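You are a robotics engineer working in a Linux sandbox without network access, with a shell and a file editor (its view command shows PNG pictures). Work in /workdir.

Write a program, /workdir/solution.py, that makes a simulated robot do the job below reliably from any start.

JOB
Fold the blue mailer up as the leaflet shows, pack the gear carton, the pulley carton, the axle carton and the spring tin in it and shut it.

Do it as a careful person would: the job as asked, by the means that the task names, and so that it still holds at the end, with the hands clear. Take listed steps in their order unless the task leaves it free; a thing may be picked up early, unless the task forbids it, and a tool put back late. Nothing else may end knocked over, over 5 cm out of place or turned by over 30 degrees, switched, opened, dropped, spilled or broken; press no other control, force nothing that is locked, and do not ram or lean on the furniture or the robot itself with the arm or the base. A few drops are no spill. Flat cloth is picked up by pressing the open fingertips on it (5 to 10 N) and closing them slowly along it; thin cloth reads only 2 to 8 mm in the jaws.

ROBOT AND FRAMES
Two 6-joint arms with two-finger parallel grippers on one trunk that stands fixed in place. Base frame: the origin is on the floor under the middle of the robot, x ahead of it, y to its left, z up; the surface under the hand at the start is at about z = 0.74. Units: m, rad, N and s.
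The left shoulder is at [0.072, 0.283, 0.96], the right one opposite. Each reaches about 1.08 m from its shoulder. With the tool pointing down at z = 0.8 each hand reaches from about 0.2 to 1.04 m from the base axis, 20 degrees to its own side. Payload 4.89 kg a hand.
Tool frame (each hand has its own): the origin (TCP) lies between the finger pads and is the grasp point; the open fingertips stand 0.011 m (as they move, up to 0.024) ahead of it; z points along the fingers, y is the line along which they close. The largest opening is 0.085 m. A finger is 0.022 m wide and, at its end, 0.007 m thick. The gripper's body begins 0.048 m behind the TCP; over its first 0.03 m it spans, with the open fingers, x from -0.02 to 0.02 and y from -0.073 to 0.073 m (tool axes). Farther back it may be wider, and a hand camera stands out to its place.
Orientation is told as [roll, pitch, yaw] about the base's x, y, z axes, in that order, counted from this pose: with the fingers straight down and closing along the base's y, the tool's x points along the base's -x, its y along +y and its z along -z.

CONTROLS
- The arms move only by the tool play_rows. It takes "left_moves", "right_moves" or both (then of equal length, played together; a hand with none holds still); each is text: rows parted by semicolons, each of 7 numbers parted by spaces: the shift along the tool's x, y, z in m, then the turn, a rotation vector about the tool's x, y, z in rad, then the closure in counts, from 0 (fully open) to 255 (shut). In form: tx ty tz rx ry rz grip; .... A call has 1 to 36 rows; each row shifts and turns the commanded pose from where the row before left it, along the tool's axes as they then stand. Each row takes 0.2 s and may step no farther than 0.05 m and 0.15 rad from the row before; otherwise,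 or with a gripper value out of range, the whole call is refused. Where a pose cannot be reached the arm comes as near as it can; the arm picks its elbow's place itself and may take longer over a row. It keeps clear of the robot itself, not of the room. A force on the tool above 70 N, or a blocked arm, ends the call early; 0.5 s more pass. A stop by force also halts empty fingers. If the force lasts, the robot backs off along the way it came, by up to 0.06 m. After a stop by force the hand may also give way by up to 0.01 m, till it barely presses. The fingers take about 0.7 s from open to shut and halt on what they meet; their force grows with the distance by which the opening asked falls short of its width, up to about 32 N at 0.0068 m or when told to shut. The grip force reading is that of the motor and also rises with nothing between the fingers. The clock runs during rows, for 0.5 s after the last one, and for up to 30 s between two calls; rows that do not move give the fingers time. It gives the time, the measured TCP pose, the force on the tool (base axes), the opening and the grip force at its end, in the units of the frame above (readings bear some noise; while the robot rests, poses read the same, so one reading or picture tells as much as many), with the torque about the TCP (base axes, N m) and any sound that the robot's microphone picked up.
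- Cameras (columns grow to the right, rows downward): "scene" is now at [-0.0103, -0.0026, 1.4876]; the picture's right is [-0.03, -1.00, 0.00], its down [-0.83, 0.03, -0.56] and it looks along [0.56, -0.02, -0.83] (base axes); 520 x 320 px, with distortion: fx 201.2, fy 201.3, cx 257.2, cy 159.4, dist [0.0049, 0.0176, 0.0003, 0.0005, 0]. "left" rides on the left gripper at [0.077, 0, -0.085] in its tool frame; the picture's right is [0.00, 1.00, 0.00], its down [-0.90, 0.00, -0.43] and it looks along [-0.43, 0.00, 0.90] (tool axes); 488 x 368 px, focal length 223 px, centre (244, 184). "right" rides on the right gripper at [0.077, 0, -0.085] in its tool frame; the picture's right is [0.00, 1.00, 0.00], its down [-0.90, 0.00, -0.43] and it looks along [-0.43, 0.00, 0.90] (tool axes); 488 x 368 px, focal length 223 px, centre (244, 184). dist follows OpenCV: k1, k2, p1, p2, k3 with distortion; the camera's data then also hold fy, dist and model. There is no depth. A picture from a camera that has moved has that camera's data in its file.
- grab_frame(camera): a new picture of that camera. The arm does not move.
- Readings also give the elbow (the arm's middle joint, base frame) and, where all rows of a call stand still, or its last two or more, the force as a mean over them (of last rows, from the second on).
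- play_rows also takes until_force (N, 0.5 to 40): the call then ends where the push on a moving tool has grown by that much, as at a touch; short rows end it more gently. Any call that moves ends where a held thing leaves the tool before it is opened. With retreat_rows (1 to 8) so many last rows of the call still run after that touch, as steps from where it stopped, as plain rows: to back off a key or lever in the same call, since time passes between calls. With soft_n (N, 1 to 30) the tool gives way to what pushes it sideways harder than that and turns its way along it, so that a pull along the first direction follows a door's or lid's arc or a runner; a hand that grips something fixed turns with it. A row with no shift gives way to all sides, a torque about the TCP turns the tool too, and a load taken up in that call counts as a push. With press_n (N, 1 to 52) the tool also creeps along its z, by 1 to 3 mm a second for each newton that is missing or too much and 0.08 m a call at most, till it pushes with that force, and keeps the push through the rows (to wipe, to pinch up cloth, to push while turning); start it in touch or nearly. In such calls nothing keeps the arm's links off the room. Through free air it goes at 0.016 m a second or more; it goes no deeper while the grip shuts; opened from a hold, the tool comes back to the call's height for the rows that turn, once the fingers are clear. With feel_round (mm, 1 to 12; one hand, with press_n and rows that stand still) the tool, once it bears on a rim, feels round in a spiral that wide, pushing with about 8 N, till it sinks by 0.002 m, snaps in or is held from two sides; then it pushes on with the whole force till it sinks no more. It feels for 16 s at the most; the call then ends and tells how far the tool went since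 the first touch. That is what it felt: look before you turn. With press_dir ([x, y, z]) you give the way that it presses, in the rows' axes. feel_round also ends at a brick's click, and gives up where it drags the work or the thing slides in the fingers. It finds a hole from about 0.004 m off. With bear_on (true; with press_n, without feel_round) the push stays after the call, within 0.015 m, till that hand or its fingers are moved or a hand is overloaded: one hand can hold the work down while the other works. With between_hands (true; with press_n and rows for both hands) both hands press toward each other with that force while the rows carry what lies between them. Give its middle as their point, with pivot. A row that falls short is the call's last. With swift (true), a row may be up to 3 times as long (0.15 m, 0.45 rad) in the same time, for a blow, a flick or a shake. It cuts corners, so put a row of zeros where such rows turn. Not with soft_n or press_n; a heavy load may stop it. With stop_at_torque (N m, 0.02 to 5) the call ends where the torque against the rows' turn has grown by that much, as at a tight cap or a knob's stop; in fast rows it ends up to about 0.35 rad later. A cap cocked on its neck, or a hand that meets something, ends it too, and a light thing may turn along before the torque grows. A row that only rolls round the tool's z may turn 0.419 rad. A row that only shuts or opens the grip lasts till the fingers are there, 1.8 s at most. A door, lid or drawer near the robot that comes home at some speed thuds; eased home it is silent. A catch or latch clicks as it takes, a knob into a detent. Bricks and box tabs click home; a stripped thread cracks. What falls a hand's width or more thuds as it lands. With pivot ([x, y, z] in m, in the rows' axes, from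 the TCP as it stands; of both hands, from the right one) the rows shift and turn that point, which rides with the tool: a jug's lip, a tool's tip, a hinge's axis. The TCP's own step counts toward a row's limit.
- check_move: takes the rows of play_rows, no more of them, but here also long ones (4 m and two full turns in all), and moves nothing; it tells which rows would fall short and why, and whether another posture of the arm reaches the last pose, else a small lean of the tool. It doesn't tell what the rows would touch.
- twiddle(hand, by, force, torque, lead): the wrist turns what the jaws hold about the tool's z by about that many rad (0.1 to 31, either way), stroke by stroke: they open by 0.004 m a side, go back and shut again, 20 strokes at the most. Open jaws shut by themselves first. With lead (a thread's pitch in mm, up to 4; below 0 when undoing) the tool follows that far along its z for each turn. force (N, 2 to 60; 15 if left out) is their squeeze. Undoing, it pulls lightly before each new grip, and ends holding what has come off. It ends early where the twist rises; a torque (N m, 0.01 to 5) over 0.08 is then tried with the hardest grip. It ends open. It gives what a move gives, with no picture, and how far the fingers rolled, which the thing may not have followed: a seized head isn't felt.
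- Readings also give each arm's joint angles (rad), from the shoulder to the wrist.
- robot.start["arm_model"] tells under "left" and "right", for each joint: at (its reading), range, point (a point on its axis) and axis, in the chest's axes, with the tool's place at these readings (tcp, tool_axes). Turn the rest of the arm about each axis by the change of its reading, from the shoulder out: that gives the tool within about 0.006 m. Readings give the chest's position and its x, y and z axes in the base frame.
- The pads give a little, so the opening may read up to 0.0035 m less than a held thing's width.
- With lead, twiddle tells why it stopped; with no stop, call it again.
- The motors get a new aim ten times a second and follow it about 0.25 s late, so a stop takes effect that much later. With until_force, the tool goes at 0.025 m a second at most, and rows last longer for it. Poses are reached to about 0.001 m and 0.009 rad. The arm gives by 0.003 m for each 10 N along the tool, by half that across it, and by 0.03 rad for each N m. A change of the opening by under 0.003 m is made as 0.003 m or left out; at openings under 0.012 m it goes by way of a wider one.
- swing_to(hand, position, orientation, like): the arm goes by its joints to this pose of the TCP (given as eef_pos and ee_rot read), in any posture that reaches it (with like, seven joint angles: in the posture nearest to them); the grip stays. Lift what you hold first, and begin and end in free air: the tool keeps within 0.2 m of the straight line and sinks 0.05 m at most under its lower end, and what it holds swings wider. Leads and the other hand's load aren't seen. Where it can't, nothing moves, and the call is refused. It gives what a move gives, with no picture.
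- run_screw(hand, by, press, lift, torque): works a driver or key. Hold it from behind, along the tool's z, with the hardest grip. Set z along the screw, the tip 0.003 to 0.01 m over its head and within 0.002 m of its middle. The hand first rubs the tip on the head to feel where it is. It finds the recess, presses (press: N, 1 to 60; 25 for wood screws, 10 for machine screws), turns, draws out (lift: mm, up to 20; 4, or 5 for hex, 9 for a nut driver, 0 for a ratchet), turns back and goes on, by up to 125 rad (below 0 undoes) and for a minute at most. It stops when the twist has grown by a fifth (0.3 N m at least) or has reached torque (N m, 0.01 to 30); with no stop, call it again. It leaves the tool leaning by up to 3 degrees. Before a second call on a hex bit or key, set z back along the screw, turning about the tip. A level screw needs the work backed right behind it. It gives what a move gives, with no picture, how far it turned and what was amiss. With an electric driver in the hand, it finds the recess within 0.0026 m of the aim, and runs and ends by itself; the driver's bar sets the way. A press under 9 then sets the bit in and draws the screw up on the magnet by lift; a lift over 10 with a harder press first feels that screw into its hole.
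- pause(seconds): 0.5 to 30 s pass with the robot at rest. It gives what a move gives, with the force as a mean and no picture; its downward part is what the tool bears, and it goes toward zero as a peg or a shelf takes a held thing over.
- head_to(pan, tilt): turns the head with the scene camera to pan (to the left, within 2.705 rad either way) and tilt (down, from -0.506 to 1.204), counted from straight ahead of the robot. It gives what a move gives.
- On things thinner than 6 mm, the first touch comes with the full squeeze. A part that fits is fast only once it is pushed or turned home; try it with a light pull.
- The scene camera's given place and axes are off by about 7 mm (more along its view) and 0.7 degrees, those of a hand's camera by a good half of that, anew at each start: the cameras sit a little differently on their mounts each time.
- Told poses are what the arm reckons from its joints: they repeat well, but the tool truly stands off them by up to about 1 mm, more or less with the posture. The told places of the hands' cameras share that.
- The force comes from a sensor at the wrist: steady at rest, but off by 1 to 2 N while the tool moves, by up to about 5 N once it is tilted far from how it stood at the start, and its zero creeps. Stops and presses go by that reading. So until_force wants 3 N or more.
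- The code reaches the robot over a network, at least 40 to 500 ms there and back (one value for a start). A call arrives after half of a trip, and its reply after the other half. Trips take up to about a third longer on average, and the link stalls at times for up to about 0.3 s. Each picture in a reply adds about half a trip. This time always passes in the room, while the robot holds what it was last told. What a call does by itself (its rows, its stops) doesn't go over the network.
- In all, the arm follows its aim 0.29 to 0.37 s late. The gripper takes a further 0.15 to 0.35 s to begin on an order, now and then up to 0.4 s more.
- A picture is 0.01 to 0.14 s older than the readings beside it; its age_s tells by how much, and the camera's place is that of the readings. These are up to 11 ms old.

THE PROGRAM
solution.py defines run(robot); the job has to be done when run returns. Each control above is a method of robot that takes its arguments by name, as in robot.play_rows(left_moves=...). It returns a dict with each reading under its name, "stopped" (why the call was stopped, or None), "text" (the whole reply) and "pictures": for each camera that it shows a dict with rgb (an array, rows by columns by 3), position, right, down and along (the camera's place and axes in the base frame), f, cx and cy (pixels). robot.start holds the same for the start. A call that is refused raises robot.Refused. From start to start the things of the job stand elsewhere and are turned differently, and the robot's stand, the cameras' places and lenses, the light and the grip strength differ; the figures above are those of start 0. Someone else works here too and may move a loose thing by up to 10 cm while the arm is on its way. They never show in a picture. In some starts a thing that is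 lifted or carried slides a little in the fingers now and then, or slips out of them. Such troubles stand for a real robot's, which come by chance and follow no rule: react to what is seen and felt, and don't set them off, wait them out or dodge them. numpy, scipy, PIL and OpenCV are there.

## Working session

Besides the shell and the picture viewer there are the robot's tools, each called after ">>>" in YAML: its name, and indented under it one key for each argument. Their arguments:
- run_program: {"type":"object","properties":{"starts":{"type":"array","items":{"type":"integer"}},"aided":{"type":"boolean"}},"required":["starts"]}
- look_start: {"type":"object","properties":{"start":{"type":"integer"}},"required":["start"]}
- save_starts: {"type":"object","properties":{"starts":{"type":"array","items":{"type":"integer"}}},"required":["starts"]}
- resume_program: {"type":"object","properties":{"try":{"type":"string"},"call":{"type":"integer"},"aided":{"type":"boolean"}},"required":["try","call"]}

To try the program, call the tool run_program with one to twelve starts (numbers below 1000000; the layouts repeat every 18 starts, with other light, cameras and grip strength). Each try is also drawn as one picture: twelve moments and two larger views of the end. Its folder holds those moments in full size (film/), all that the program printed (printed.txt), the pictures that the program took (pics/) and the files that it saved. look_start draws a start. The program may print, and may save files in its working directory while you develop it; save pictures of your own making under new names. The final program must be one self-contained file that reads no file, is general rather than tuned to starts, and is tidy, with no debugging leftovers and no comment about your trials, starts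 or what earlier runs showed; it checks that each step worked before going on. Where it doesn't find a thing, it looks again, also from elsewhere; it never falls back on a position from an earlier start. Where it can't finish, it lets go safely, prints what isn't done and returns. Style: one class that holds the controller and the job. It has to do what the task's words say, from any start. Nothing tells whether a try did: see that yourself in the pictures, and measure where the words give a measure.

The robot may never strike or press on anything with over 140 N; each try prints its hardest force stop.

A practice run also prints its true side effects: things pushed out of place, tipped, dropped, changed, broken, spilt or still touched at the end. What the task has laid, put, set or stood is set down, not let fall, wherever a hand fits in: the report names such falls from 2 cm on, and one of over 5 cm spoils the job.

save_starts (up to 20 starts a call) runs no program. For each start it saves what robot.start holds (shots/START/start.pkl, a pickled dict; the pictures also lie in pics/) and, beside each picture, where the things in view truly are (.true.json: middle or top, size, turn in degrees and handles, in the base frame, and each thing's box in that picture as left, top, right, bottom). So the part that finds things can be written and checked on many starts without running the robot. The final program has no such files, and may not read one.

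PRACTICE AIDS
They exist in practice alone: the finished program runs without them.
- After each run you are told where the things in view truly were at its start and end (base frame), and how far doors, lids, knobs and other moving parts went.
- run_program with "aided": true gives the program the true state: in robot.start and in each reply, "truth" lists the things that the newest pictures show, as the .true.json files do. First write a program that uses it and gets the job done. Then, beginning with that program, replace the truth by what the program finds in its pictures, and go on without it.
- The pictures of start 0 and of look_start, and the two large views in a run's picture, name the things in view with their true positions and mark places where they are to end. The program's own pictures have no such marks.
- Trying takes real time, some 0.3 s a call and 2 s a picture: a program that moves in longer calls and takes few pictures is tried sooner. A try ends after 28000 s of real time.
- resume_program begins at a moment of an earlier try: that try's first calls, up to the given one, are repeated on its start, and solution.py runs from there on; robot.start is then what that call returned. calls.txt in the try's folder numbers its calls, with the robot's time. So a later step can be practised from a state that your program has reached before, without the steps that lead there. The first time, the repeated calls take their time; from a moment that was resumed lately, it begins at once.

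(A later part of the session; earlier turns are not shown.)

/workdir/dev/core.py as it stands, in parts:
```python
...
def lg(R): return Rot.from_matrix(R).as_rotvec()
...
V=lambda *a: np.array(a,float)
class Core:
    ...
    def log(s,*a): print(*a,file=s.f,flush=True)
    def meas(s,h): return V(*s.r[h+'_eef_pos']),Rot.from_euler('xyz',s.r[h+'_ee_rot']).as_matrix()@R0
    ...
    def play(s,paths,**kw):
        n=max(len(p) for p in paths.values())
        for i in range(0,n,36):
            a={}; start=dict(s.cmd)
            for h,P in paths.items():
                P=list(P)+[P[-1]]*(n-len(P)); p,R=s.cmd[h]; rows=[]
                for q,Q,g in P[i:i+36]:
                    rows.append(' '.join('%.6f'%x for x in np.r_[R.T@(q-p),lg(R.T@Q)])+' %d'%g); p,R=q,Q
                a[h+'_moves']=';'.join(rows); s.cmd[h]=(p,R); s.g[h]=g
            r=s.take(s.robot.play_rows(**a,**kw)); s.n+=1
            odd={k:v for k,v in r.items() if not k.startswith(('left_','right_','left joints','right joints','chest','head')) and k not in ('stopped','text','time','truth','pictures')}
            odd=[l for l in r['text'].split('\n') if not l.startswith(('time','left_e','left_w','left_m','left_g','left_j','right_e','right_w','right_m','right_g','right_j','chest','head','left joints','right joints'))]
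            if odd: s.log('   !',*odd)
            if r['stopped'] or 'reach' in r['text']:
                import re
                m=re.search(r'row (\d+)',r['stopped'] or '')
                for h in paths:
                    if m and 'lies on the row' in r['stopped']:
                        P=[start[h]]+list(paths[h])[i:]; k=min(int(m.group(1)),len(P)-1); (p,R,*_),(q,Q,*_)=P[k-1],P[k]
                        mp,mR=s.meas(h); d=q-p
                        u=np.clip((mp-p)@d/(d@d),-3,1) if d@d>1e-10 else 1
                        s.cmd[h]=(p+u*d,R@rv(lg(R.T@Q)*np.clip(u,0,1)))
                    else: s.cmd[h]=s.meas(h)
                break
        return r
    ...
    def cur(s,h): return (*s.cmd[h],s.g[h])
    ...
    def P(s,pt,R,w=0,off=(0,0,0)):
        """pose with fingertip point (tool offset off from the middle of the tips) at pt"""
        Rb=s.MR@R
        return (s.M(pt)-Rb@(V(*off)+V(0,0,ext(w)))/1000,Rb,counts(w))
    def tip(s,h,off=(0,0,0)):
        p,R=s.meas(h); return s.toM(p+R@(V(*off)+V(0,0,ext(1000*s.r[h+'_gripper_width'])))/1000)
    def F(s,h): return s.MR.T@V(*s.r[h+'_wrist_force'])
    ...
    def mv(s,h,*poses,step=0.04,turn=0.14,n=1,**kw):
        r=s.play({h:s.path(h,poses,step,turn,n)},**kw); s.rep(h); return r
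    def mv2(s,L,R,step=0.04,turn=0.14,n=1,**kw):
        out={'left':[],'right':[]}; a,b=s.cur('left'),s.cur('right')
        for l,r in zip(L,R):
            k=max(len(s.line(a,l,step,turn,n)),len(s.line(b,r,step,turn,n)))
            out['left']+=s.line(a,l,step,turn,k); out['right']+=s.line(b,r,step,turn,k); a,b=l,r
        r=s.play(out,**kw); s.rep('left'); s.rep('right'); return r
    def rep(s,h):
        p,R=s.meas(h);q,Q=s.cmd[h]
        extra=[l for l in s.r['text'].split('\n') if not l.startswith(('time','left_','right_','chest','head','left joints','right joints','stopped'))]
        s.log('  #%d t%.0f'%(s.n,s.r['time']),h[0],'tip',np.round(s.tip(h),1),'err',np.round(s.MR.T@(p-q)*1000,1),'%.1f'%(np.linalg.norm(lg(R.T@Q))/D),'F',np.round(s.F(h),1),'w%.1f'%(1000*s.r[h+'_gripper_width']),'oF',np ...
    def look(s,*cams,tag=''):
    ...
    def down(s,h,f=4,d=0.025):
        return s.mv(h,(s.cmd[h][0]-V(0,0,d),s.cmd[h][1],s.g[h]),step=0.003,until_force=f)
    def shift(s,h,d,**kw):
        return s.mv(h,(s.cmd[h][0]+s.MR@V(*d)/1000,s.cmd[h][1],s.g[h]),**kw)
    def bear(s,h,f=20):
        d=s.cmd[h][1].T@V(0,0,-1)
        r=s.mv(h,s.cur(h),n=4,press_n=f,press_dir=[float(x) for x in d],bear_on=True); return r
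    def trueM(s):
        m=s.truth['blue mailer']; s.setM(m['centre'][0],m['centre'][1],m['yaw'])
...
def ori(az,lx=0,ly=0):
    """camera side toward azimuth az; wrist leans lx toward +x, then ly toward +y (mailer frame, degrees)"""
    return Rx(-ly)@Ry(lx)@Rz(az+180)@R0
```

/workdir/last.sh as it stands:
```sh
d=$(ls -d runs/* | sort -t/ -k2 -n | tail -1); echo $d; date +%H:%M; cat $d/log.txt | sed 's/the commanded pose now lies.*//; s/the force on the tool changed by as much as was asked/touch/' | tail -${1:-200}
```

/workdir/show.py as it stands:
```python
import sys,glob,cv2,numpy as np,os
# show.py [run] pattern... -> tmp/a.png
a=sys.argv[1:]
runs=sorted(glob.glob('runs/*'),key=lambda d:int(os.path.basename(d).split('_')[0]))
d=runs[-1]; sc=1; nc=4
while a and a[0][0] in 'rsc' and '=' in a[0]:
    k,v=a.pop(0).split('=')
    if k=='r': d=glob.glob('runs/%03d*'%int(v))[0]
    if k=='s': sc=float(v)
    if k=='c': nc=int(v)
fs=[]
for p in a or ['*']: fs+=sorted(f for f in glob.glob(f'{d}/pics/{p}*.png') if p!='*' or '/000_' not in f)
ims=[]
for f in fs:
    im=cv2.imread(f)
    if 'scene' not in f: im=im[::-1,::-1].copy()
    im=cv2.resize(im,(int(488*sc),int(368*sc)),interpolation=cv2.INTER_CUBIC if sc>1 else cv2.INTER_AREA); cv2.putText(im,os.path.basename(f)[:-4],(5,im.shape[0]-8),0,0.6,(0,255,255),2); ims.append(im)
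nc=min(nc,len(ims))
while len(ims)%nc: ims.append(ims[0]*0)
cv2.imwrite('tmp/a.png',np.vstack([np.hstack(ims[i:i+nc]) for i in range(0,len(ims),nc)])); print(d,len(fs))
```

```bash
cd /workdir; sh last.sh | cut -c1-220; python3 show.py c=3
```

```text
runs/008_start10
16:06
  #1 t5 l tip [30.5 39.4 18.3] err [ 0.5 -0.2 -0.5] 0.2 F [-0.3 -0.1  1. ] w0.0 oF [-0.5  0.4 -0.4]
  #1 t5 r tip [  29.9 -132.3  119.8] err [ 0.  -0.3 -0.2] 0.2 F [-0.5  0.4 -0.4] w0.0 oF [-0.3 -0.1  1. ]
   ! stopped in row 7 (left hand): touch; 
  #2 t7 l tip [30.  39.4  6.2] err [ 0.  -0.2  0. ] 0.1 F [0.3 0.3 1.9] w0.0 oF [-0.5  0.4 -0.4]
   ! left_still pressing with: 20
  #3 t9 l tip [30.  39.4  5.7] err [ 0.  -0.2 -0.5] 0.1 F [-5.7 -2.4 19.9] w0.0 oF [-0.7  0.2 -0.3]
]
right_moment: [-0.13, -0.04, 0.01]
right_gripper_width: 0.0
right_grip_force: 25.3
right_joint angles: [0.122, 0.14, 0.0, 2.136, 2.276, 1.567, -2.093]
right_elbow: [0.118, -0.406, 1.3811]
left joints allow a turn about the tool's z of: [0.873, -5.061]
chest position: [-0.0004, -0.0, 0.96]
chest axes: [[1.0, 0.0, 0.0005], [0.0, 1.0, -0.0001], [-0.0005, 0.0001, 1.0]]
head pan, tilt: [0.003, 1.009]
xface
   ! left_still pressing with: 20
  #4 t12 r tip [  29.  -143.6   12.1] err [-0.9 -0.6  0.1] 0.3 F [ 0.2 -0.1  0. ] w0.0 oF [-5.6 -2.1 20.5]
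   ! left_still pressing with: 20 stopped in row 7 (right hand): touch; 
  #5 t14 r tip [  28.5 -143.7   -0.3] err [-1.4 -0.7  0. ] 0.2 F [-0.7 -0.5  0.1] w0.0 oF [-5.1 -2.1 19.9]
table -0.2779020147973821
   ! left_still pressing with: 20
  #6 t15 r tip [  29.1 -139.3   -0.4] err [-0.9 -1.3 -0.1] 0.2 F [-0.3 -1.1  2.5] w0.0 oF [-5.1 -1.9 19.7]
   ! left_still pressing with: 20
  #7 t16 r tip [  29.3 -137.    -0.4] err [-0.7 -0.2 -0.1] 0.2 F [ 0.  -0.6 -0.1] w0.0 oF [-5.6 -2.5 20. ]
   ! left_still pressing with: 20
  #8 t18 r tip [  29.8 -136.5   -0.4] err [-0.2 -0.9 -0.1] 0.2 F [-0.9 -1.8  1.9] w0.0 oF [-5.4 -2.5 19.8]
   ! left_still pressing with: 20
  #9 t19 r tip [  29.4 -135.    -0.2] err [-0.5 -0.6  0.1] 0.2 F [-1.3 -1.6  2.1] w0.0 oF [-5.2 -2.4 19.9]
   ! left_still pressing with: 20
  #10 t20 r tip [  29.4 -134.4   -0.3] err [-0.5 -1.2 -0. ] 0.2 F [ 0.5 -3.2  2.3] w0.0 oF [-5.  -2.2 19.8]
   ! left_still pressing with: 20
  #11 t21 r tip [  29.9 -134.2   -0.6] err [-0.  -2.2 -0.3] 0.2 F [-1.1 -6.2  3.4] w0.0 oF [-4.8 -1.7 19.5]
edge [  29.9658 -123.2419   -0.6328]
   ! left_still pressing with: 20
  #12 t23 r tip [  29.6 -133.7    2. ] err [-0.3 -1.7 -2.1] 0.3 F [-0.2 -5.5 -2.1] w0.0 oF [-4.3 -1.3 19.3]
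   ! left_still pressing with: 20
  #13 t24 r tip [  29.7 -131.4    7.5] err [-0.2 -0.1 -0.9] 0.2 F [-0.  -0.2 -0.1] w0.0 oF [-3.8 -0.9 19.4]
   ! left_still pressing with: 20
  #14 t25 r tip [  29.2 -130.5   13.9] err [-0.8 -0.4 -0.9] 0.2 F [-0.1 -0.2 -1.2] w0.0 oF [-3.9 -1.  18.9]
   ! left_still pressing with: 20
  #15 t26 r tip [  30.  -128.6   20.1] err [ 0.  -0.4 -1. ] 0.2 F [-0.2 -0.3 -0.3] w0.0 oF [-4.2 -1.2 19.7]
   ! left_still pressing with: 20
  #16 t28 r tip [  29.4 -126.    25.6] err [-0.5 -0.4 -1.5] 0.2 F [-0.1  0.5 -0.7] w0.0 oF [-3.9 -1.1 19.1]
LOOK #17 xface ('right',) {'fw': 0.9} ([0.587, -0.127, 0.741], -53.0, 0)
   ! left_still pressing with: 20
  #18 t29 r tip [  29.9 -141.2   26.2] err [-0.  -0.6 -0.9] 0.3 F [-0.4  0.  -0.2] w0.0 oF [-3.8 -0.9 19.3]
LOOK #19  ('right',) {'fw': 0.9} ([0.587, -0.127, 0.741], -53.0, 0)
outer
   ! left_still pressing with: 20
  #20 t33 r tip [  29.4 -140.1   11.5] err [-0.6 -1.1 -0.5] 0.1 F [-0.5  0.   0. ] w0.0 oF [-4.1 -1.1 20.1]
   ! left_still pressing with: 20 stopped in row 6 (right hand): touch; 
  #21 t35 r tip [  28.9 -139.5   -0.4] err [-1.  -0.5  0. ] 0.2 F [-0.4 -0.2 -0.4] w0.0 oF [-3.5 -0.8 19.3]
table -0.3859020374639144
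   ! left_still pressing with: 20
  #22 t36 r tip [  29.2 -134.2   -0.4] err [-0.8 -0.2 -0. ] 0.2 F [ 0.   0.  -0.3] w0.0 oF [-3.7 -1.2 19.7]
   ! left_still pressing with: 20
  #23 t37 r tip [  29.9 -133.5    0. ] err [-0.  -0.7  0.4] 0.2 F [-0.7  0.2 -0.3] w0.0 oF [-3.5 -0.9 19.4]
   ! left_still pressing with: 20
  #24 t38 r tip [  29.4 -132.3   -0.4] err [-0.5 -0.8 -0. ] 0.2 F [-0.7 -0.5  0.2] w0.0 oF [-3.4 -1.  19.2]
   ! left_still pressing with: 20
  #25 t39 r tip [  30.2 -131.    -0.2] err [ 0.2 -0.7  0.2] 0.2 F [-0.3  0.2 -0.4] w0.0 oF [-3.4 -1.1 19.4]
   ! left_still pressing with: 20
  #26 t40 r tip [  29.8 -129.6   -0.3] err [-0.1 -0.5  0.1] 0.2 F [-0.7 -1.   0.7] w0.0 oF [-3.2 -1.  19.3]
   ! left_still pressing with: 20
  #27 t41 r tip [  29.4 -128.7   -0.1] err [-0.6 -0.7  0.3] 0.2 F [-0.2 -0.6 -0.8] w0.0 oF [-3.5 -0.8 19.2]
   ! left_still pressing with: 20
  #28 t42 r tip [  29.6 -128.3   -0.1] err [-0.3 -1.5  0.3] 0.3 F [-2.2 -3.8 -0.5] w0.0 oF [-3.2 -0.9 19.1]
edge [  29.5677 -121.3368   -0.1138]
   ! left_still pressing with: 20
  #29 t43 r tip [  29.3 -128.4    3. ] err [-0.6 -1.7 -1. ] 0.2 F [ 1.1 -3.6 -1.7] w0.0 oF [-3.  -0.7 19.1]
   ! left_still pressing with: 20
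  #30 t45 r tip [  29.5 -128.     7.2] err [-0.5 -1.8 -1.1] 0.3 F [-1.  -3.2 -1.6] w0.0 oF [-3.  -0.5 19.1]
   ! left_still pressing with: 20
  #31 t46 r tip [  29.8 -126.9   13.9] err [-0.2 -1.8 -0.8] 0.3 F [-0.8 -5.3 -1.5] w0.0 oF [-3.2 -0.4 19.9]
   ! left_still pressing with: 20
  #32 t47 r tip [  29.4 -125.9   20.2] err [-0.5 -2.7 -0.8] 0.4 F [-0.3 -7.3 -1.8] w0.0 oF [-3.3  0.3 20.2]
   ! left_still pressing with: 20
  #33 t48 r tip [  29.5 -124.2   26. ] err [-0.4 -3.5 -1. ] 0.6 F [  0.6 -10.1  -1.4] w0.0 oF [-3.3  1.  20.4]
LOOK #34 outer ('right',) {'fw': 9.7, 'bw': 4.9, 'row': 0.7} ([0.587, -0.127, 0.747], -53.0, 5)
   ! left_still pressing with: 20
  #35 t50 r tip [  29.7 -135.2   27.3] err [-0.3  0.1  0.3] 0.3 F [-0.5  0.5 -0.2] w0.0 oF [-2.5  0.6 18.9]
LOOK #36  ('right',) {} ([0.587, -0.127, 0.741], -53.0, 0)
pad
   ! left_still pressing with: 20
  #37 t51 r tip [  29.8 -113.2   14.7] err [-0.1 -1.  -0.1] 0.5 F [0.2 0.2 0. ] w40.2 oF [-2.6  1.  20.8]
   ! left_still pressing with: 20 stopped in row 6 (right hand): touch; 
  #38 t53 r tip [  29.  -112.9    3.4] err [-0.8 -0.6  0. ] 0.5 F [-0.5  0.  -0.4] w40.2 oF [-2.5  0.9 20.5]
table 0.6504790243431202
   ! left_still pressing with: 20
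  #39 t54 r tip [  30.1 -107.6    3.3] err [ 0.3 -0.3 -0.2] 0.5 F [ 0.1 -0.2  0.4] w40.2 oF [-2.5  1.  19.9]
   ! left_still pressing with: 20
  #40 t55 r tip [  29.6 -106.3    3.7] err [-0.3 -0.3  0.2] 0.5 F [ 0.7 -0.7 -0.2] w40.2 oF [-2.2  0.8 20.3]
   ! left_still pressing with: 20
  #41 t56 r tip [  29.9 -105.4    3.5] err [ 0.1 -0.5  0. ] 0.5 F [ 0.1 -0.2 -0.3] w40.2 oF [-2.5  0.7 20.4]
   ! left_still pressing with: 20
  #42 t58 r tip [  29.6 -104.4    3.3] err [-0.3 -0.7 -0.2] 0.4 F [-0.2 -0.9  1.5] w40.2 oF [-2.3  1.  20.2]
   ! left_still pressing with: 20
  #43 t58 r tip [  29.1 -103.     3.4] err [-0.7 -0.5 -0.1] 0.5 F [ 0.2 -0.4  0.1] w40.2 oF [-2.3  0.8 20.2]
   ! left_still pressing with: 20
  #44 t60 r tip [  30.1 -102.     3.5] err [ 0.3 -0.7  0. ] 0.5 F [-0.4 -1.6  0. ] w40.2 oF [-2.2  0.8 20.3]
   ! left_still pressing with: 20
  #45 t60 r tip [  30.2 -101.7    3.3] err [ 0.3 -1.5 -0.2] 0.4 F [ 0.9 -4.2  1.1] w40.6 oF [-2.1  1.1 20.2]
edge [  30.1637 -121.4967    0.629 ]
   ! left_still pressing with: 20
  #46 t62 r tip [  30.  -101.2    7.3] err [ 0.1 -1.2 -0.5] 0.4 F [ 0.7 -5.  -1.4] w40.6 oF [-2.1  1.2 20.1]
   ! left_still pressing with: 20
  #47 t63 r tip [  29.9 -100.9   11. ] err [ 0.  -1.3 -1.2] 0.4 F [ 1.  -4.2 -1.5] w40.6 oF [-2.3  1.1 20.4]
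   ! left_still pressing with: 20
  #48 t64 r tip [  29.9 -100.    17.2] err [-0.  -1.7 -1.4] 0.6 F [ 1.5 -6.9 -1.2] w41.0 oF [-2.5  1.5 20. ]
   ! left_still pressing with: 20
  #49 t66 r tip [ 29.8 -98.9  23.3] err [-0.1 -2.4 -1.7] 0.7 F [ 0.3 -8.9 -1.5] w41.3 oF [-2.7  1.6 20.7]
   ! left_still pressing with: 20
  #50 t67 r tip [ 29.3 -97.3  29.5] err [-0.5 -3.3 -1.5] 0.9 F [  1.4 -11.2  -1.1] w41.7 oF [-2.7  2.5 21. ]
LOOK #51 pad ('right',) {'fw': 10.6, 'bw': 4.6, 'row': 0.7} ([0.588, -0.126, 0.746], -53.0, 5)
   ! left_still pressing with: 20
  #52 t68 r tip [  29.5 -108.7   30.6] err [-0.4 -0.  -0.3] 0.4 F [ 0.   0.5 -0.2] w40.2 oF [-2.6  2.2 19. ]
LOOK #53  ('right',) {} ([0.588, -0.126, 0.741], -53.0, 0)
runs/008_start10 6
```

```bash
cd /workdir; python3 - <<'E'
s=open('dev/core.py').read()
s=s.replace("if not l.startswith(('time','left_e'","if not l.startswith(('left_still','right_still','time','left_e'")
s=s.replace("np.round(s.F('left' if h=='right' else 'right'),1))","np.round(s.F('left' if h=='right' else 'right')))")
s=s.replace("if odd: s.log('   !',*odd)","odd=[l for l in odd if 'changed by as much' not in l]\n            if odd: s.log('   !',*odd)")
s=s.replace("""s.log('  #%d t%.0f'%(s.n,s.r['time']),h[0],'tip',np.round(s.tip(h),1),'err',np.round(s.MR.T@(p-q)*1000,1),'%.1f'%(np.linalg.norm(lg(R.T@Q))/D),'F',np.round(s.F(h),1),'w%.1f'%(1000*s.r[h+'_gripper_width']),'oF',np.round(s.F('left' if h=='right' else 'right')))""",
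"""f=lambda v,k=1: ' '.join('%.*f'%(k,x) for x in v)
        s.log('#%d%s'%(s.n,'*' if s.r['stopped'] else ''),h[0],f(s.tip(h)),'e',f(s.MR.T@(p-q)*1000),'F',f(s.F(h)),'w%.0f'%(1000*s.r[h+'_gripper_width']),'o',f(s.F('left' if h=='right' else 'right'),0))""")
s=s.replace("r=s.mv(h,s.cur(h),n=4,press_n=f,press_dir=[float(x) for x in d],bear_on=True); return r","r=s.mv(h,s.cur(h),n=4,press_n=f,press_dir=[float(x) for x in d],bear_on=True); s.cmd[h]=s.meas(h); return r")
open('dev/core.py','w').write(s)
E
cat > dev/e2.py <<'E'
def run(robot):
    s=Core(robot); s.trueM(); L,R='left','right'
    RL=ori(180,-20,15); X=60
    s.mv2([s.P((-50,-40,120),RL),s.P((-50,-40,18),RL)],[s.P((X,-132,120),ori(0))]*2)
    s.down(L); s.bear(L,30)
    RR,w,off=ori(0,0,-8),40,(0,20,0)
    s.mv(R,s.P((X,-131,40),RR,w,off),s.P((X,-131,10),RR,w,off))
    s.down(R); z=s.tip(R,off)[2]; s.log('table',z)
    s.mv(R,s.P((X,-115,z),RR,w,off),step=0.002,until_force=4)
    t=s.tip(R,off); s.log('edge',t); r=-61.5-t[1]-1
    def arc(a,r): return V(X,-61.5-r*np.cos(a*D),1.5+r*np.sin(a*D))
    def at(a,r,d,lean): return s.P(arc(a,r)+d*V(0,-np.sin(a*D),-np.cos(a*D)),ori(0,0,-lean),w,off)
    for a in (0,5,10,15,20,30,40):
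        s.mv(R,at(a,r,1+a/8,8),n=2)
        if a in (10,20,30,40): s.look(R,tag=a)
    s.shift(R,(0,-25,0),n=4); s.look(R,tag='free')
    for top in (60,90,110,130):
        s.mv(R,s.P((X,-135,40),ori(0,0,-8),w,off),s.P((X,-135,8),ori(0,0,-8),w,off))
        RR=ori(0,0,-25)
        s.mv(R,s.P((X,-120,6),RR,w,off),n=4)
        s.mv(R,*[at(a,45,1.5,25 if a<90 else 25) for a in np.arange(20,top+1,10)],n=2); s.look(R,tag=top)
        s.mv(R,*[at(a,45,1.5,25) for a in np.arange(top-10,19,-10)],n=1); s.look(R,tag='free')
    robot.pause(seconds=10); s.look(R,'scene')
E
cat dev/core.py dev/e2.py > solution.py
```

```text
(no output)
```

>>> run_program:
  starts: [10]
  aided: true

```text
start 10: the program ran to its end; ended at 81 s after 46 calls; force stops 0; side effects: mailer is still touched; picture: runs/009_start10/film.png
truly, at the start (base frame, m): blue mailer middle [0.585, -0.127, 0.741], turned -53.0 degrees; gear carton middle [0.314, -0.01, 0.749], turned 73.0 degrees; blue mailer inside top [0.589, -0.124, 0.743], turned -53.0 degrees; pulley carton middle [0.357, 0.105, 0.749], turned -82.0 degrees; axle carton middle [0.559, 0.129, 0.748], turned -146.0 degrees; spring tin middle [0.44, 0.225, 0.749], turned -146.0 degrees; blue mailer front wall middle [0.512, -0.183, 0.741], turned to 0.0 degrees (shut 90.0, open 0.0); blue mailer right front ear middle [0.593, -0.288, 0.741], turned to -0.0 degrees (shut 90.0, open 0.0); blue mailer left front ear middle [0.432, -0.077, 0.741], turned to -0.0 degrees (shut 90.0, open 0.0); blue mailer right outer wall middle [0.671, -0.238, 0.741], turned to 0.0 degrees (shut 90.0, open 0.0); blue mailer left outer wall middle [0.5, -0.016, 0.741], turned to 0.0 degrees (shut 90.0, open 0.0); blue mailer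 back wall middle [0.659, -0.07, 0.741], turned to -0.0 degrees (shut 90.0, open 0.0); blue mailer left lid wing middle [0.66, 0.081, 0.741], turned to 0.0 degrees (shut 90.0, open 0.0); blue mailer right wall top middle [0.692, -0.266, 0.741], turned to 0.0 degrees (shut 90.0, open 0.0); blue mailer left wall top middle [0.479, 0.012, 0.741], turned to 0.0 degrees (shut 90.0, open 0.0); blue mailer left back ear middle [0.578, 0.034, 0.741], turned to 0.0 degrees (shut 90.0, open 0.0)
truly, at the end (base frame, m): blue mailer middle [0.586, -0.127, 0.741], turned -53.0 degrees; gear carton middle [0.314, -0.01, 0.749], turned 73.0 degrees; blue mailer inside top [0.589, -0.125, 0.743], turned -53.0 degrees; pulley carton middle [0.357, 0.105, 0.749], turned -82.0 degrees; axle carton middle [0.559, 0.129, 0.748], turned -146.0 degrees; spring tin middle [0.44, 0.225, 0.749], turned -146.0 degrees; blue mailer front wall middle [0.512, -0.184, 0.742], turned to 0.1 degrees (shut 90.0, open 0.0); blue mailer right front ear middle [0.594, -0.288, 0.742], turned to 0.0 degrees (shut 90.0, open 0.0); blue mailer left outer wall middle [0.501, -0.016, 0.742], turned to 0.1 degrees (shut 90.0, open 0.0); blue mailer left front ear middle [0.433, -0.078, 0.742], turned to 0.0 degrees (shut 90.0, open 0.0); blue mailer left wall top middle [0.48, 0.012, 0.742], turned to -0.0 degrees (shut 90.0, open 0.0); blue mailer right outer wall middle [0.671, -0.238, 0.742], turned to 0.0 degrees (shut 90.0, open 0.0); blue mailer back wall middle [0.66, -0.071, 0.742], turned to -0.0 degrees (shut 90.0, open 0.0); blue mailer left back ear middle [0.578, 0.034, 0.741], turned to 0.0 degrees (shut 90.0, open 0.0); blue mailer left inner wall middle [0.459, 0.039, 0.742], turned to -0.0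 degrees (shut 90.0, open 0.0); blue mailer right wall top middle [0.692, -0.266, 0.742], turned to -0.0 degrees (shut 90.0, open 0.0)
truly, parts that move: blue mailer front wall turns from 90 (shut) to 0 (open) degrees: 0 at the start, 0 to 0.1 on the way, 0.1 at the end; blue mailer right front ear turns from 90 (shut) to 0 (open) degrees: -0 at the start, -0 to -0 on the way, 0 at the end; blue mailer left front ear turns from 90 (shut) to 0 (open) degrees: -0 at the start, -0 to -0 on the way, 0 at the end; blue mailer right outer wall turns from 90 (shut) to 0 (open) degrees: 0 at the start, 0 to 0 on the way, 0 at the end; blue mailer left outer wall turns from 90 (shut) to 0 (open) degrees: 0 at the start, 0 to 0.1 on the way, 0.1 at the end; blue mailer back wall turns from 90 (shut) to 0 (open) degrees: -0 at the start, -0 to -0 on the way, -0 at the end; blue mailer left lid wing turns from 90 (shut) to 0 (open) degrees: 0 at the start, 0 to 0 on the way, 0 at the end; blue mailer right wall top turns from 90 (shut) to 0 (open) degrees: 0 at the start, 0 to 0 on the way, -0 at the end
```

```bash
cd /workdir; sh last.sh | cut -c1-220; python3 show.py c=5 s=0.7
```

```text
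runs/009_start10
16:10
#1 l -49.1 -40.0 18.0 e 0.8 0.0 -0.0 F -0.4 -0.1 1.0 w0 o -0 -0 -0
#1 r 60.0 -131.5 120.2 e 0.1 0.4 0.2 F -0.1 -0.2 -0.5 w0 o -0 -0 1
#2* l -49.5 -39.8 6.8 e 0.5 0.3 0.0 F 0.5 -0.0 2.2 w0 o -0 -0 -0
#3 l -49.3 -40.1 5.8 e 0.6 0.1 -1.1 F -6.1 -2.4 30.1 w0 o -0 0 -1
#4 r 59.6 -111.4 12.9 e -0.4 -0.1 0.1 F 0.8 -0.1 -0.3 w40 o -5 -2 29
#5* r 58.9 -111.5 3.5 e -1.0 -0.3 0.0 F 0.3 -0.3 0.3 w40 o -6 -2 30
table 0.7164993930035557
#6* r 58.9 -102.4 4.6 e -1.0 -0.0 1.1 F 0.0 0.4 1.4 w40 o -6 -2 30
edge [  59.0511 -122.2144    1.8164]
#7 r 58.9 -102.1 4.6 e -1.0 -0.6 1.3 F -0.9 -1.5 4.3 w40 o -5 -2 30
#8 r 59.3 -101.6 7.6 e -0.7 -0.2 -0.3 F 0.5 0.1 -0.6 w40 o -5 -2 30
#9 r 59.4 -101.2 12.7 e -0.5 -0.3 0.2 F 0.1 -0.4 -0.5 w40 o -6 -2 29
LOOK #10 10 ('right',) {} ([0.586, -0.127, 0.741], -53.0, 0)
#11 r 58.9 -100.0 16.4 e -1.0 0.1 -0.6 F -0.2 -0.4 -0.9 w40 o -6 -2 30
#12 r 59.5 -98.8 21.5 e -0.5 0.2 0.0 F 0.3 -0.4 -0.9 w40 o -6 -3 30
LOOK #13 20 ('right',) {} ([0.586, -0.127, 0.741], -53.0, 0)
#14 r 59.3 -95.4 29.6 e -0.7 0.4 -0.5 F 0.2 -0.2 -0.6 w40 o -5 -2 29
LOOK #15 30 ('right',) {} ([0.586, -0.127, 0.741], -53.0, 0)
#16 r 59.5 -91.1 37.8 e -0.4 0.2 -0.3 F 0.1 0.2 -0.4 w40 o -6 -2 30
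LOOK #17 40 ('right',) {} ([0.586, -0.127, 0.741], -53.0, 0)
#18 r 59.5 -116.1 37.9 e -0.5 0.2 -0.2 F 0.8 0.3 -0.6 w40 o -4 -1 30
LOOK #19 free ('right',) {} ([0.586, -0.127, 0.741], -53.0, 0)
#20 r 59.5 -115.6 10.3 e -0.5 -0.4 -0.5 F 0.1 0.0 0.4 w40 o -4 -1 29
#21 r 59.2 -101.4 14.6 e -0.7 0.4 0.1 F 1.4 -0.5 -0.2 w40 o -5 -0 30
#22 r 59.4 -67.2 48.1 e -0.6 -0.0 -0.1 F 0.9 -0.4 0.1 w40 o -4 -1 29
LOOK #23 60 ('right',) {} ([0.586, -0.127, 0.741], -53.0, 0)
#24 r 59.2 -86.7 24.3 e -0.8 -0.6 0.3 F 0.7 -0.3 0.1 w40 o -4 -1 30
LOOK #25 free ('right',) {} ([0.586, -0.127, 0.741], -53.0, 0)
#26 r 59.1 -115.3 11.0 e -0.9 -0.2 0.2 F 0.4 -0.0 -0.2 w40 o -4 -1 30
#27 r 59.7 -101.1 14.0 e -0.3 0.8 -0.5 F 0.9 -0.1 -0.1 w40 o -4 -1 29
#28 r 59.5 -45.3 54.0 e -0.4 -0.4 -1.0 F 0.6 -1.1 -0.7 w40 o -4 -1 30
LOOK #29 90 ('right',) {} ([0.586, -0.127, 0.741], -53.0, 0)
#30 r 59.6 -86.4 23.3 e -0.4 -0.2 -0.7 F 0.9 -0.0 0.0 w40 o -4 -1 29
LOOK #31 free ('right',) {} ([0.586, -0.127, 0.741], -53.0, 0)
#32 r 59.3 -115.4 10.1 e -0.6 -0.3 -0.7 F -0.3 -0.1 0.1 w40 o -4 -1 30
#33 r 59.3 -101.9 14.1 e -0.6 -0.1 -0.4 F 1.1 -0.9 -0.4 w40 o -4 -1 30
#34 r 59.3 -29.5 52.0 e -0.6 -0.2 -0.8 F 1.1 -0.2 -0.1 w40 o -3 -1 29
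LOOK #35 110 ('right',) {} ([0.586, -0.127, 0.741], -53.0, 0)
#36 r 59.4 -86.3 23.4 e -0.5 -0.2 -0.6 F 1.3 0.1 0.7 w40 o -4 -1 30
LOOK #37 free ('right',) {} ([0.586, -0.127, 0.741], -53.0, 0)
#38 r 59.5 -116.0 10.4 e -0.6 -0.8 -0.4 F 0.4 -0.2 0.5 w40 o -4 -1 30
#39 r 59.4 -102.1 14.6 e -0.6 -0.3 0.1 F 0.8 -1.0 -0.2 w40 o -4 -1 29
#40 r 59.4 -16.4 45.0 e -0.5 -0.8 -0.4 F 0.7 -0.9 0.8 w40 o -3 -1 30
LOOK #41 130 ('right',) {} ([0.586, -0.127, 0.741], -53.0, 0)
#42 r 59.5 -87.2 23.7 e -0.5 -1.0 -0.3 F 0.8 -0.1 0.3 w40 o -4 -1 29
LOOK #43 free ('right',) {} ([0.586, -0.127, 0.741], -53.0, 0)
LOOK #45  ('right', 'scene') {} ([0.586, -0.127, 0.741], -53.0, 0)
runs/009_start10 15
```

View /workdir/tmp/a.png

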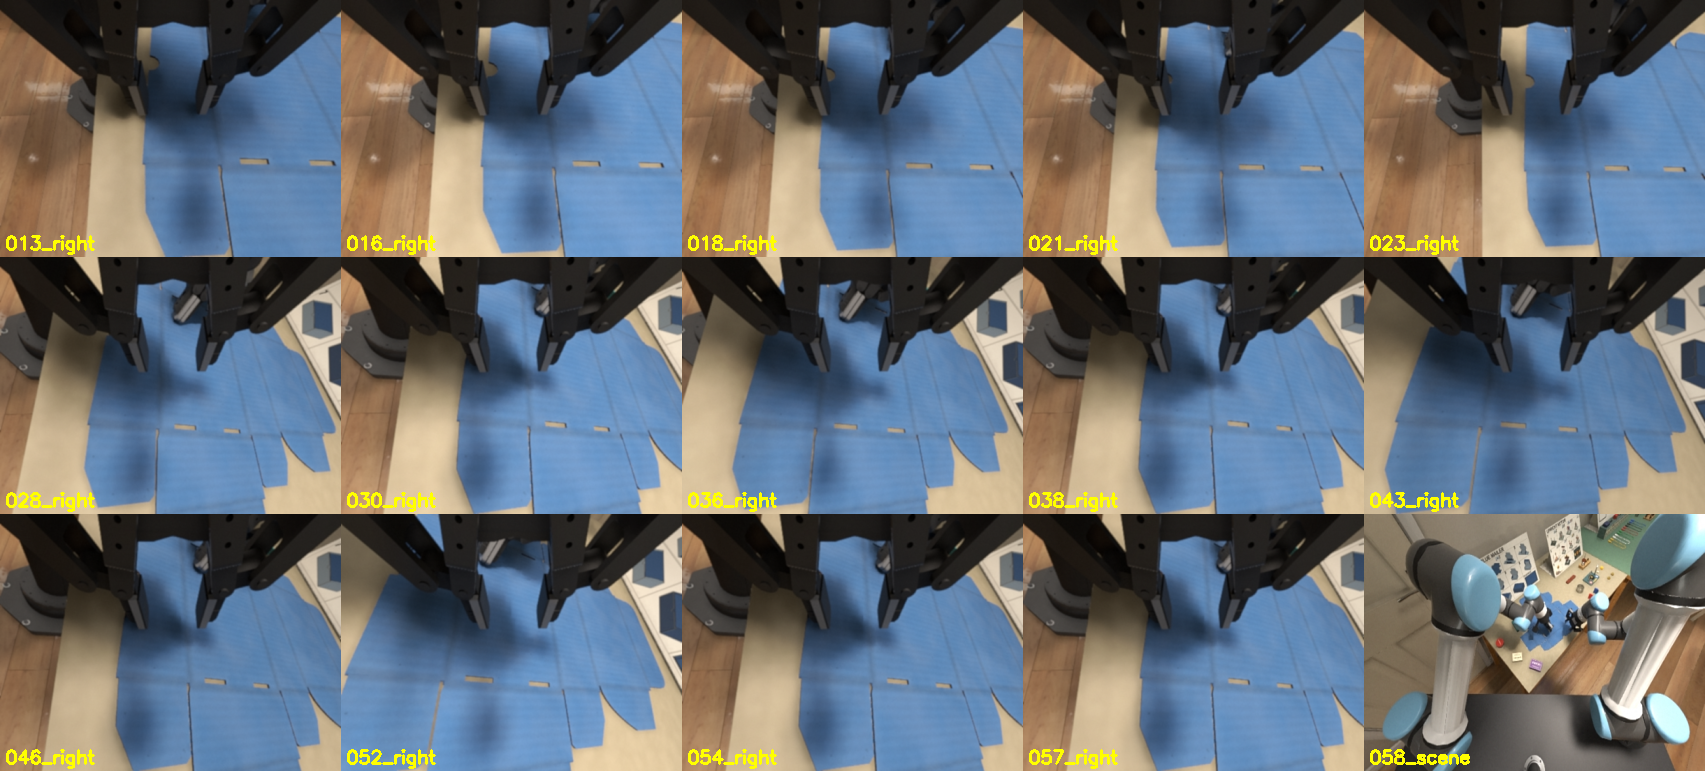

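```bash
cd /workdir; cat > dev/e2.py <<'E'
def run(robot):
    s=Core(robot); s.trueM(); L,R='left','right'
    RL=ori(180,-20,15); X=60
    s.mv2([s.P((-50,-30,120),RL),s.P((-50,-30,18),RL)],[s.P((X,-132,120),ori(0))]*2)
    s.down(L); s.bear(L,30)
    RR,w,off=ori(0),0,(0,-7,0)
    s.mv(R,s.P((X,-131,40),RR,w,off),s.P((X,-131,10),RR,w,off))
    s.down(R); z=s.tip(R,off)[2]; s.log('table',z)
    s.mv(R,s.P((X,-115,z-0.3),RR,w,off),step=0.001,until_force=4)
    t=s.tip(R,off); s.log('edge',t); r=-61.5-t[1]-1.2
    def arc(a,r): return V(X,-61.5-r*np.cos(a*D),1.5+r*np.sin(a*D))
    def at(a,r,d): return s.P(arc(a,r)-V(0,0,d),RR,w,off)
    s.mv(R,at(0,r,1.8))
    for a in (5,10,15,20,30,40):
        s.mv(R,at(a,r,1.8+a/10),n=2)
        if a in (10,20,30,40): s.look(R,tag=a)
    if s.truth['blue mailer front wall']['now']<20: return
    s.mv(R,at(50,r,8),at(60,r,10),n=2);s.look(R,tag=60)
    s.mv(R,s.P((X,-135,35),RR,w,off),n=6); s.look(R,tag='free')
    for top in (90,110,130,150):
        s.mv(R,s.P((X,-115,20),RR,w,off),n=2)
        s.mv(R,s.P((X,-85,35),RR,w,off),*[at(a,47,0) for a in np.arange(70,top+1,10)],n=2); s.look(R,tag=top)
        s.mv(R,*[at(a,47,0) for a in np.arange(top-10,69,-10)],s.P((X,-125,35),RR,w,off),n=1); s.look(R,tag='free')
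    robot.pause(seconds=10); s.look(R,'scene')
E
cat dev/core.py dev/e2.py > solution.py
```

```text
(no output)
```

>>> run_program:
  starts: [10]
  aided: true

```text
start 10: the program ran to its end; ended at 23 s after 17 calls; force stops 0; side effects: mailer is still touched; picture: runs/010_start10/film.png
truly, at the start (base frame, m): blue mailer middle [0.585, -0.127, 0.741], turned -53.0 degrees; gear carton middle [0.314, -0.01, 0.749], turned 73.0 degrees; blue mailer inside top [0.589, -0.124, 0.743], turned -53.0 degrees; pulley carton middle [0.357, 0.105, 0.749], turned -82.0 degrees; axle carton middle [0.559, 0.129, 0.748], turned -146.0 degrees; spring tin middle [0.44, 0.225, 0.749], turned -146.0 degrees; blue mailer front wall middle [0.512, -0.183, 0.741], turned to 0.0 degrees (shut 90.0, open 0.0); blue mailer right front ear middle [0.593, -0.288, 0.741], turned to -0.0 degrees (shut 90.0, open 0.0); blue mailer left front ear middle [0.432, -0.077, 0.741], turned to -0.0 degrees (shut 90.0, open 0.0); blue mailer right outer wall middle [0.671, -0.238, 0.741], turned to 0.0 degrees (shut 90.0, open 0.0); blue mailer left outer wall middle [0.5, -0.016, 0.741], turned to 0.0 degrees (shut 90.0, open 0.0); blue mailer back wall middle [0.659, -0.07, 0.741], turned to -0.0 degrees (shut 90.0, open 0.0); blue mailer left lid wing middle [0.66, 0.081, 0.741], turned to 0.0 degrees (shut 90.0, open 0.0); blue mailer right wall top middle [0.692, -0.266, 0.741], turned to 0.0 degrees (shut 90.0, open 0.0); blue mailer left wall top middle [0.479, 0.012, 0.741], turned to 0.0 degrees (shut 90.0, open 0.0); blue mailer left back ear middle [0.578, 0.034, 0.741], turned to 0.0 degrees (shut 90.0, open 0.0)
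truly, at the end (base frame, m): blue mailer middle [0.586, -0.127, 0.741], turned -53.0 degrees; gear carton middle [0.314, -0.01, 0.749], turned 73.0 degrees; blue mailer inside top [0.589, -0.125, 0.743], turned -53.0 degrees; pulley carton middle [0.357, 0.105, 0.749], turned -82.0 degrees; axle carton middle [0.559, 0.129, 0.748], turned -146.0 degrees; spring tin middle [0.44, 0.225, 0.749], turned -146.0 degrees; blue mailer front wall middle [0.512, -0.183, 0.741], turned to 0.0 degrees (shut 90.0, open 0.0); blue mailer left outer wall middle [0.501, -0.016, 0.741], turned to 0.0 degrees (shut 90.0, open 0.0); blue mailer right front ear middle [0.593, -0.288, 0.742], turned to 0.0 degrees (shut 90.0, open 0.0); blue mailer left front ear middle [0.432, -0.078, 0.742], turned to 0.0 degrees (shut 90.0, open 0.0); blue mailer left wall top middle [0.479, 0.012, 0.742], turned to -0.0 degrees (shut 90.0, open 0.0); blue mailer back wall middle [0.66, -0.07, 0.742], turned to 0.0 degrees (shut 90.0, open 0.0); blue mailer left back ear middle [0.578, 0.034, 0.741], turned to 0.0 degrees (shut 90.0, open 0.0); blue mailer left inner wall middle [0.459, 0.039, 0.742], turned to -0.0 degrees (shut 90.0, open 0.0); blue mailer right outer wall middle [0.671, -0.238, 0.742], turned to 0.0 degrees (shut 90.0, open 0.0); blue mailer right wall top middle [0.692, -0.266, 0.742], turned to -0.0 degrees (shut 90.0, open 0.0)
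truly, parts that move: blue mailer front wall turns from 90 (shut) to 0 (open) degrees: 0 at the start, 0 to 0 on the way, 0 at the end; blue mailer right front ear turns from 90 (shut) to 0 (open) degrees: -0 at the start, -0 to -0 on the way, 0 at the end; blue mailer left front ear turns from 90 (shut) to 0 (open) degrees: -0 at the start, -0 to -0 on the way, 0 at the end; blue mailer right outer wall turns from 90 (shut) to 0 (open) degrees: 0 at the start, 0 to 0 on the way, 0 at the end; blue mailer left outer wall turns from 90 (shut) to 0 (open) degrees: 0 at the start, 0 to 0 on the way, 0 at the end; blue mailer back wall turns from 90 (shut) to 0 (open) degrees: -0 at the start, -0 to -0 on the way, 0 at the end; blue mailer left lid wing turns from 90 (shut) to 0 (open) degrees: 0 at the start, 0 to 0 on the way, 0 at the end; blue mailer right wall top turns from 90 (shut) to 0 (open) degrees: 0 at the start, 0 to 0 on the way, -0 at the end
```

```bash
cd /workdir; sh last.sh | cut -c1-220; python3 show.py c=5 s=0.7
```

```text
runs/010_start10
16:11
#1 l -49.0 -30.6 17.9 e 1.1 -0.5 -0.1 F -0.5 0.0 0.7 w0 o -0 0 -0
#1 r 59.7 -131.6 120.6 e -0.2 0.3 0.6 F -0.0 0.1 -0.4 w0 o -0 0 1
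#2* l -49.4 -30.3 6.8 e 0.6 -0.3 0.0 F 0.8 -0.1 2.2 w0 o 0 0 -0
#3 l -49.2 -30.5 5.7 e 0.7 -0.3 -1.1 F -5.2 -2.9 29.8 w0 o -0 -0 -0
#4 r 58.8 -137.5 10.8 e -1.1 0.5 0.8 F -0.3 -0.2 0.2 w0 o -5 -3 30
#5* r 59.3 -137.7 -0.3 e -0.7 0.2 0.0 F -0.3 0.7 1.3 w0 o -4 -3 30
table -0.2859387663751711
#6* r 58.7 -136.1 -0.5 e -1.3 -0.0 -0.2 F 1.0 1.0 1.1 w0 o -5 -3 30
edge [  58.6283 -129.0849   -0.4859]
#7 r 59.1 -135.4 -0.5 e -0.8 -0.6 -0.2 F -0.2 -0.6 0.9 w0 o -5 -3 30
#8 r 59.3 -134.8 4.5 e -0.6 -0.3 -0.5 F -0.7 0.5 -0.6 w0 o -5 -3 30
#9 r 59.6 -133.7 10.0 e -0.4 0.1 -0.2 F -0.4 0.3 -1.0 w0 o -5 -3 30
LOOK #10 10 ('right',) {} ([0.586, -0.127, 0.741], -53.0, 0)
#11 r 58.8 -132.9 14.8 e -1.2 -0.4 -0.6 F -0.4 0.3 0.2 w0 o -5 -3 29
#12 r 59.0 -130.5 19.5 e -1.0 0.3 -0.9 F -0.6 0.3 -0.8 w0 o -5 -3 30
LOOK #13 20 ('right',) {} ([0.586, -0.127, 0.741], -53.0, 0)
#14 r 59.3 -126.2 29.5 e -0.6 -0.3 -0.4 F -0.7 0.0 -0.1 w0 o -5 -3 29
LOOK #15 30 ('right',) {} ([0.586, -0.127, 0.741], -53.0, 0)
#16 r 59.0 -119.3 37.8 e -1.0 -0.0 -0.6 F -0.7 -0.6 -0.6 w0 o -4 -3 30
LOOK #17 40 ('right',) {} ([0.586, -0.127, 0.741], -53.0, 0)
runs/010_start10 4
```

```bash
cd /workdir; python3 - <<'E'
s=open('dev/core.py').read()
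s=s.replace("    def trueM(s):","""    def press(s,h,poses,f,d,**kw):
        d=s.cmd[h][1].T@s.MR@V(*d); d/=np.linalg.norm(d)
        r=s.mv(h,*poses,press_n=f,press_dir=[float(x) for x in d],**kw); return r
    def trueM(s):""")
open('dev/core.py','w').write(s)
E
cat > dev/e2.py <<'E'
def run(robot):
    s=Core(robot); s.trueM(); L,R='left','right'
    RL=ori(180,-20,15); X=60
    s.mv2([s.P((-50,-30,120),RL),s.P((-50,-30,18),RL)],[s.P((X,-132,120),ori(0))]*2)
    s.down(L); s.bear(L,30)
    RR,w,off=ori(0),0,(0,-7,0)
    s.mv(R,s.P((X,-129,40),RR,w,off),s.P((X,-129,10),RR,w,off))
    s.down(R); z=s.tip(R,off)[2]; s.log('table',z)
    s.shift(R,(0,0,0.4))
    s.press(R,[s.cur(R)],6,(0,1,0),n=8); s.cmd[R]=s.meas(R)
    s.mv(R,s.cur(R))
    t=s.tip(R,off); s.log('edge',t); r=-61.5-t[1]
    def arc(a,r): return V(X,-61.5-r*np.cos(a*D),1.5+r*np.sin(a*D))
    def at(a,r,d): return s.P(arc(a,r)-V(0,0,d),RR,w,off)
    for a in (10,20,30,40):
        s.press(R,[at(b,r,1.8+b/10) for b in np.linspace(a-10,a,6)[1:]],6,(0,np.cos(a*D),-np.sin(a*D)))
        s.look(R,tag=a)
    s.cmd[R]=s.meas(R)
    if s.truth['blue mailer front wall']['now']<20: return
    s.mv(R,at(50,r,8),at(60,r,10),n=2);s.look(R,tag=60)
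    s.mv(R,s.P((X,-135,35),RR,w,off),n=6); s.look(R,tag='free')
    for top in (90,110,130,150):
        s.mv(R,s.P((X,-115,20),RR,w,off),n=2)
        s.mv(R,s.P((X,-85,35),RR,w,off),*[at(a,47,0) for a in np.arange(70,top+1,10)],n=2); s.look(R,tag=top)
        s.mv(R,*[at(a,47,0) for a in np.arange(top-10,69,-10)],s.P((X,-125,35),RR,w,off),n=1); s.look(R,tag='free')
    robot.pause(seconds=10); s.look(R,'scene')
E
cat dev/core.py dev/e2.py > solution.py
```

```text
(no output)
```

>>> run_program:
  starts: [10]
  aided: true

```text
start 10: the program ran to its end; ended at 25 s after 16 calls; force stops 0; side effects: mailer is still touched; picture: runs/011_start10/film.png
truly, at the start (base frame, m): blue mailer middle [0.585, -0.127, 0.741], turned -53.0 degrees; gear carton middle [0.314, -0.01, 0.749], turned 73.0 degrees; blue mailer inside top [0.589, -0.124, 0.743], turned -53.0 degrees; pulley carton middle [0.357, 0.105, 0.749], turned -82.0 degrees; axle carton middle [0.559, 0.129, 0.748], turned -146.0 degrees; spring tin middle [0.44, 0.225, 0.749], turned -146.0 degrees; blue mailer front wall middle [0.512, -0.183, 0.741], turned to 0.0 degrees (shut 90.0, open 0.0); blue mailer right front ear middle [0.593, -0.288, 0.741], turned to -0.0 degrees (shut 90.0, open 0.0); blue mailer left front ear middle [0.432, -0.077, 0.741], turned to -0.0 degrees (shut 90.0, open 0.0); blue mailer right outer wall middle [0.671, -0.238, 0.741], turned to 0.0 degrees (shut 90.0, open 0.0); blue mailer left outer wall middle [0.5, -0.016, 0.741], turned to 0.0 degrees (shut 90.0, open 0.0); blue mailer back wall middle [0.659, -0.07, 0.741], turned to -0.0 degrees (shut 90.0, open 0.0); blue mailer left lid wing middle [0.66, 0.081, 0.741], turned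 to 0.0 degrees (shut 90.0, open 0.0); blue mailer right wall top middle [0.692, -0.266, 0.741], turned to 0.0 degrees (shut 90.0, open 0.0); blue mailer left wall top middle [0.479, 0.012, 0.741], turned to 0.0 degrees (shut 90.0, open 0.0); blue mailer left back ear middle [0.578, 0.034, 0.741], turned to 0.0 degrees (shut 90.0, open 0.0)
truly, at the end (base frame, m): blue mailer middle [0.586, -0.127, 0.741], turned -53.0 degrees; gear carton middle [0.314, -0.01, 0.749], turned 73.0 degrees; blue mailer inside top [0.589, -0.125, 0.743], turned -53.0 degrees; pulley carton middle [0.357, 0.105, 0.749], turned -82.0 degrees; axle carton middle [0.559, 0.129, 0.748], turned -146.0 degrees; spring tin middle [0.44, 0.225, 0.749], turned -146.0 degrees; blue mailer front wall middle [0.512, -0.183, 0.741], turned to 0.0 degrees (shut 90.0, open 0.0); blue mailer right front ear middle [0.593, -0.288, 0.742], turned to 0.0 degrees (shut 90.0, open 0.0); blue mailer left outer wall middle [0.501, -0.016, 0.741], turned to 0.0 degrees (shut 90.0, open 0.0); blue mailer left front ear middle [0.432, -0.078, 0.742], turned to 0.0 degrees (shut 90.0, open 0.0); blue mailer left wall top middle [0.479, 0.012, 0.742], turned to -0.0 degrees (shut 90.0, open 0.0); blue mailer right outer wall middle [0.671, -0.238, 0.742], turned to 0.0 degrees (shut 90.0, open 0.0); blue mailer back wall middle [0.66, -0.07, 0.742], turned to 0.0 degrees (shut 90.0, open 0.0); blue mailer left back ear middle [0.578, 0.034, 0.741], turned to 0.0 degrees (shut 90.0, open 0.0); blue mailer left inner wall middle [0.459, 0.039, 0.742], turned to -0.0 degrees (shut 90.0, open 0.0); blue mailer right wall top middle [0.692, -0.266, 0.742], turned to -0.0 degrees (shut 90.0, open 0.0)
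truly, parts that move: blue mailer front wall turns from 90 (shut) to 0 (open) degrees: 0 at the start, 0 to 0 on the way, 0 at the end; blue mailer right front ear turns from 90 (shut) to 0 (open) degrees: -0 at the start, -0 to -0 on the way, 0 at the end; blue mailer left front ear turns from 90 (shut) to 0 (open) degrees: -0 at the start, -0 to -0 on the way, 0 at the end; blue mailer right outer wall turns from 90 (shut) to 0 (open) degrees: 0 at the start, 0 to 0 on the way, 0 at the end; blue mailer left outer wall turns from 90 (shut) to 0 (open) degrees: 0 at the start, 0 to 0 on the way, 0 at the end; blue mailer back wall turns from 90 (shut) to 0 (open) degrees: -0 at the start, -0 to -0 on the way, 0 at the end; blue mailer left lid wing turns from 90 (shut) to 0 (open) degrees: 0 at the start, 0 to 0 on the way, 0 at the end; blue mailer right wall top turns from 90 (shut) to 0 (open) degrees: 0 at the start, 0 to 0 on the way, -0 at the end
```

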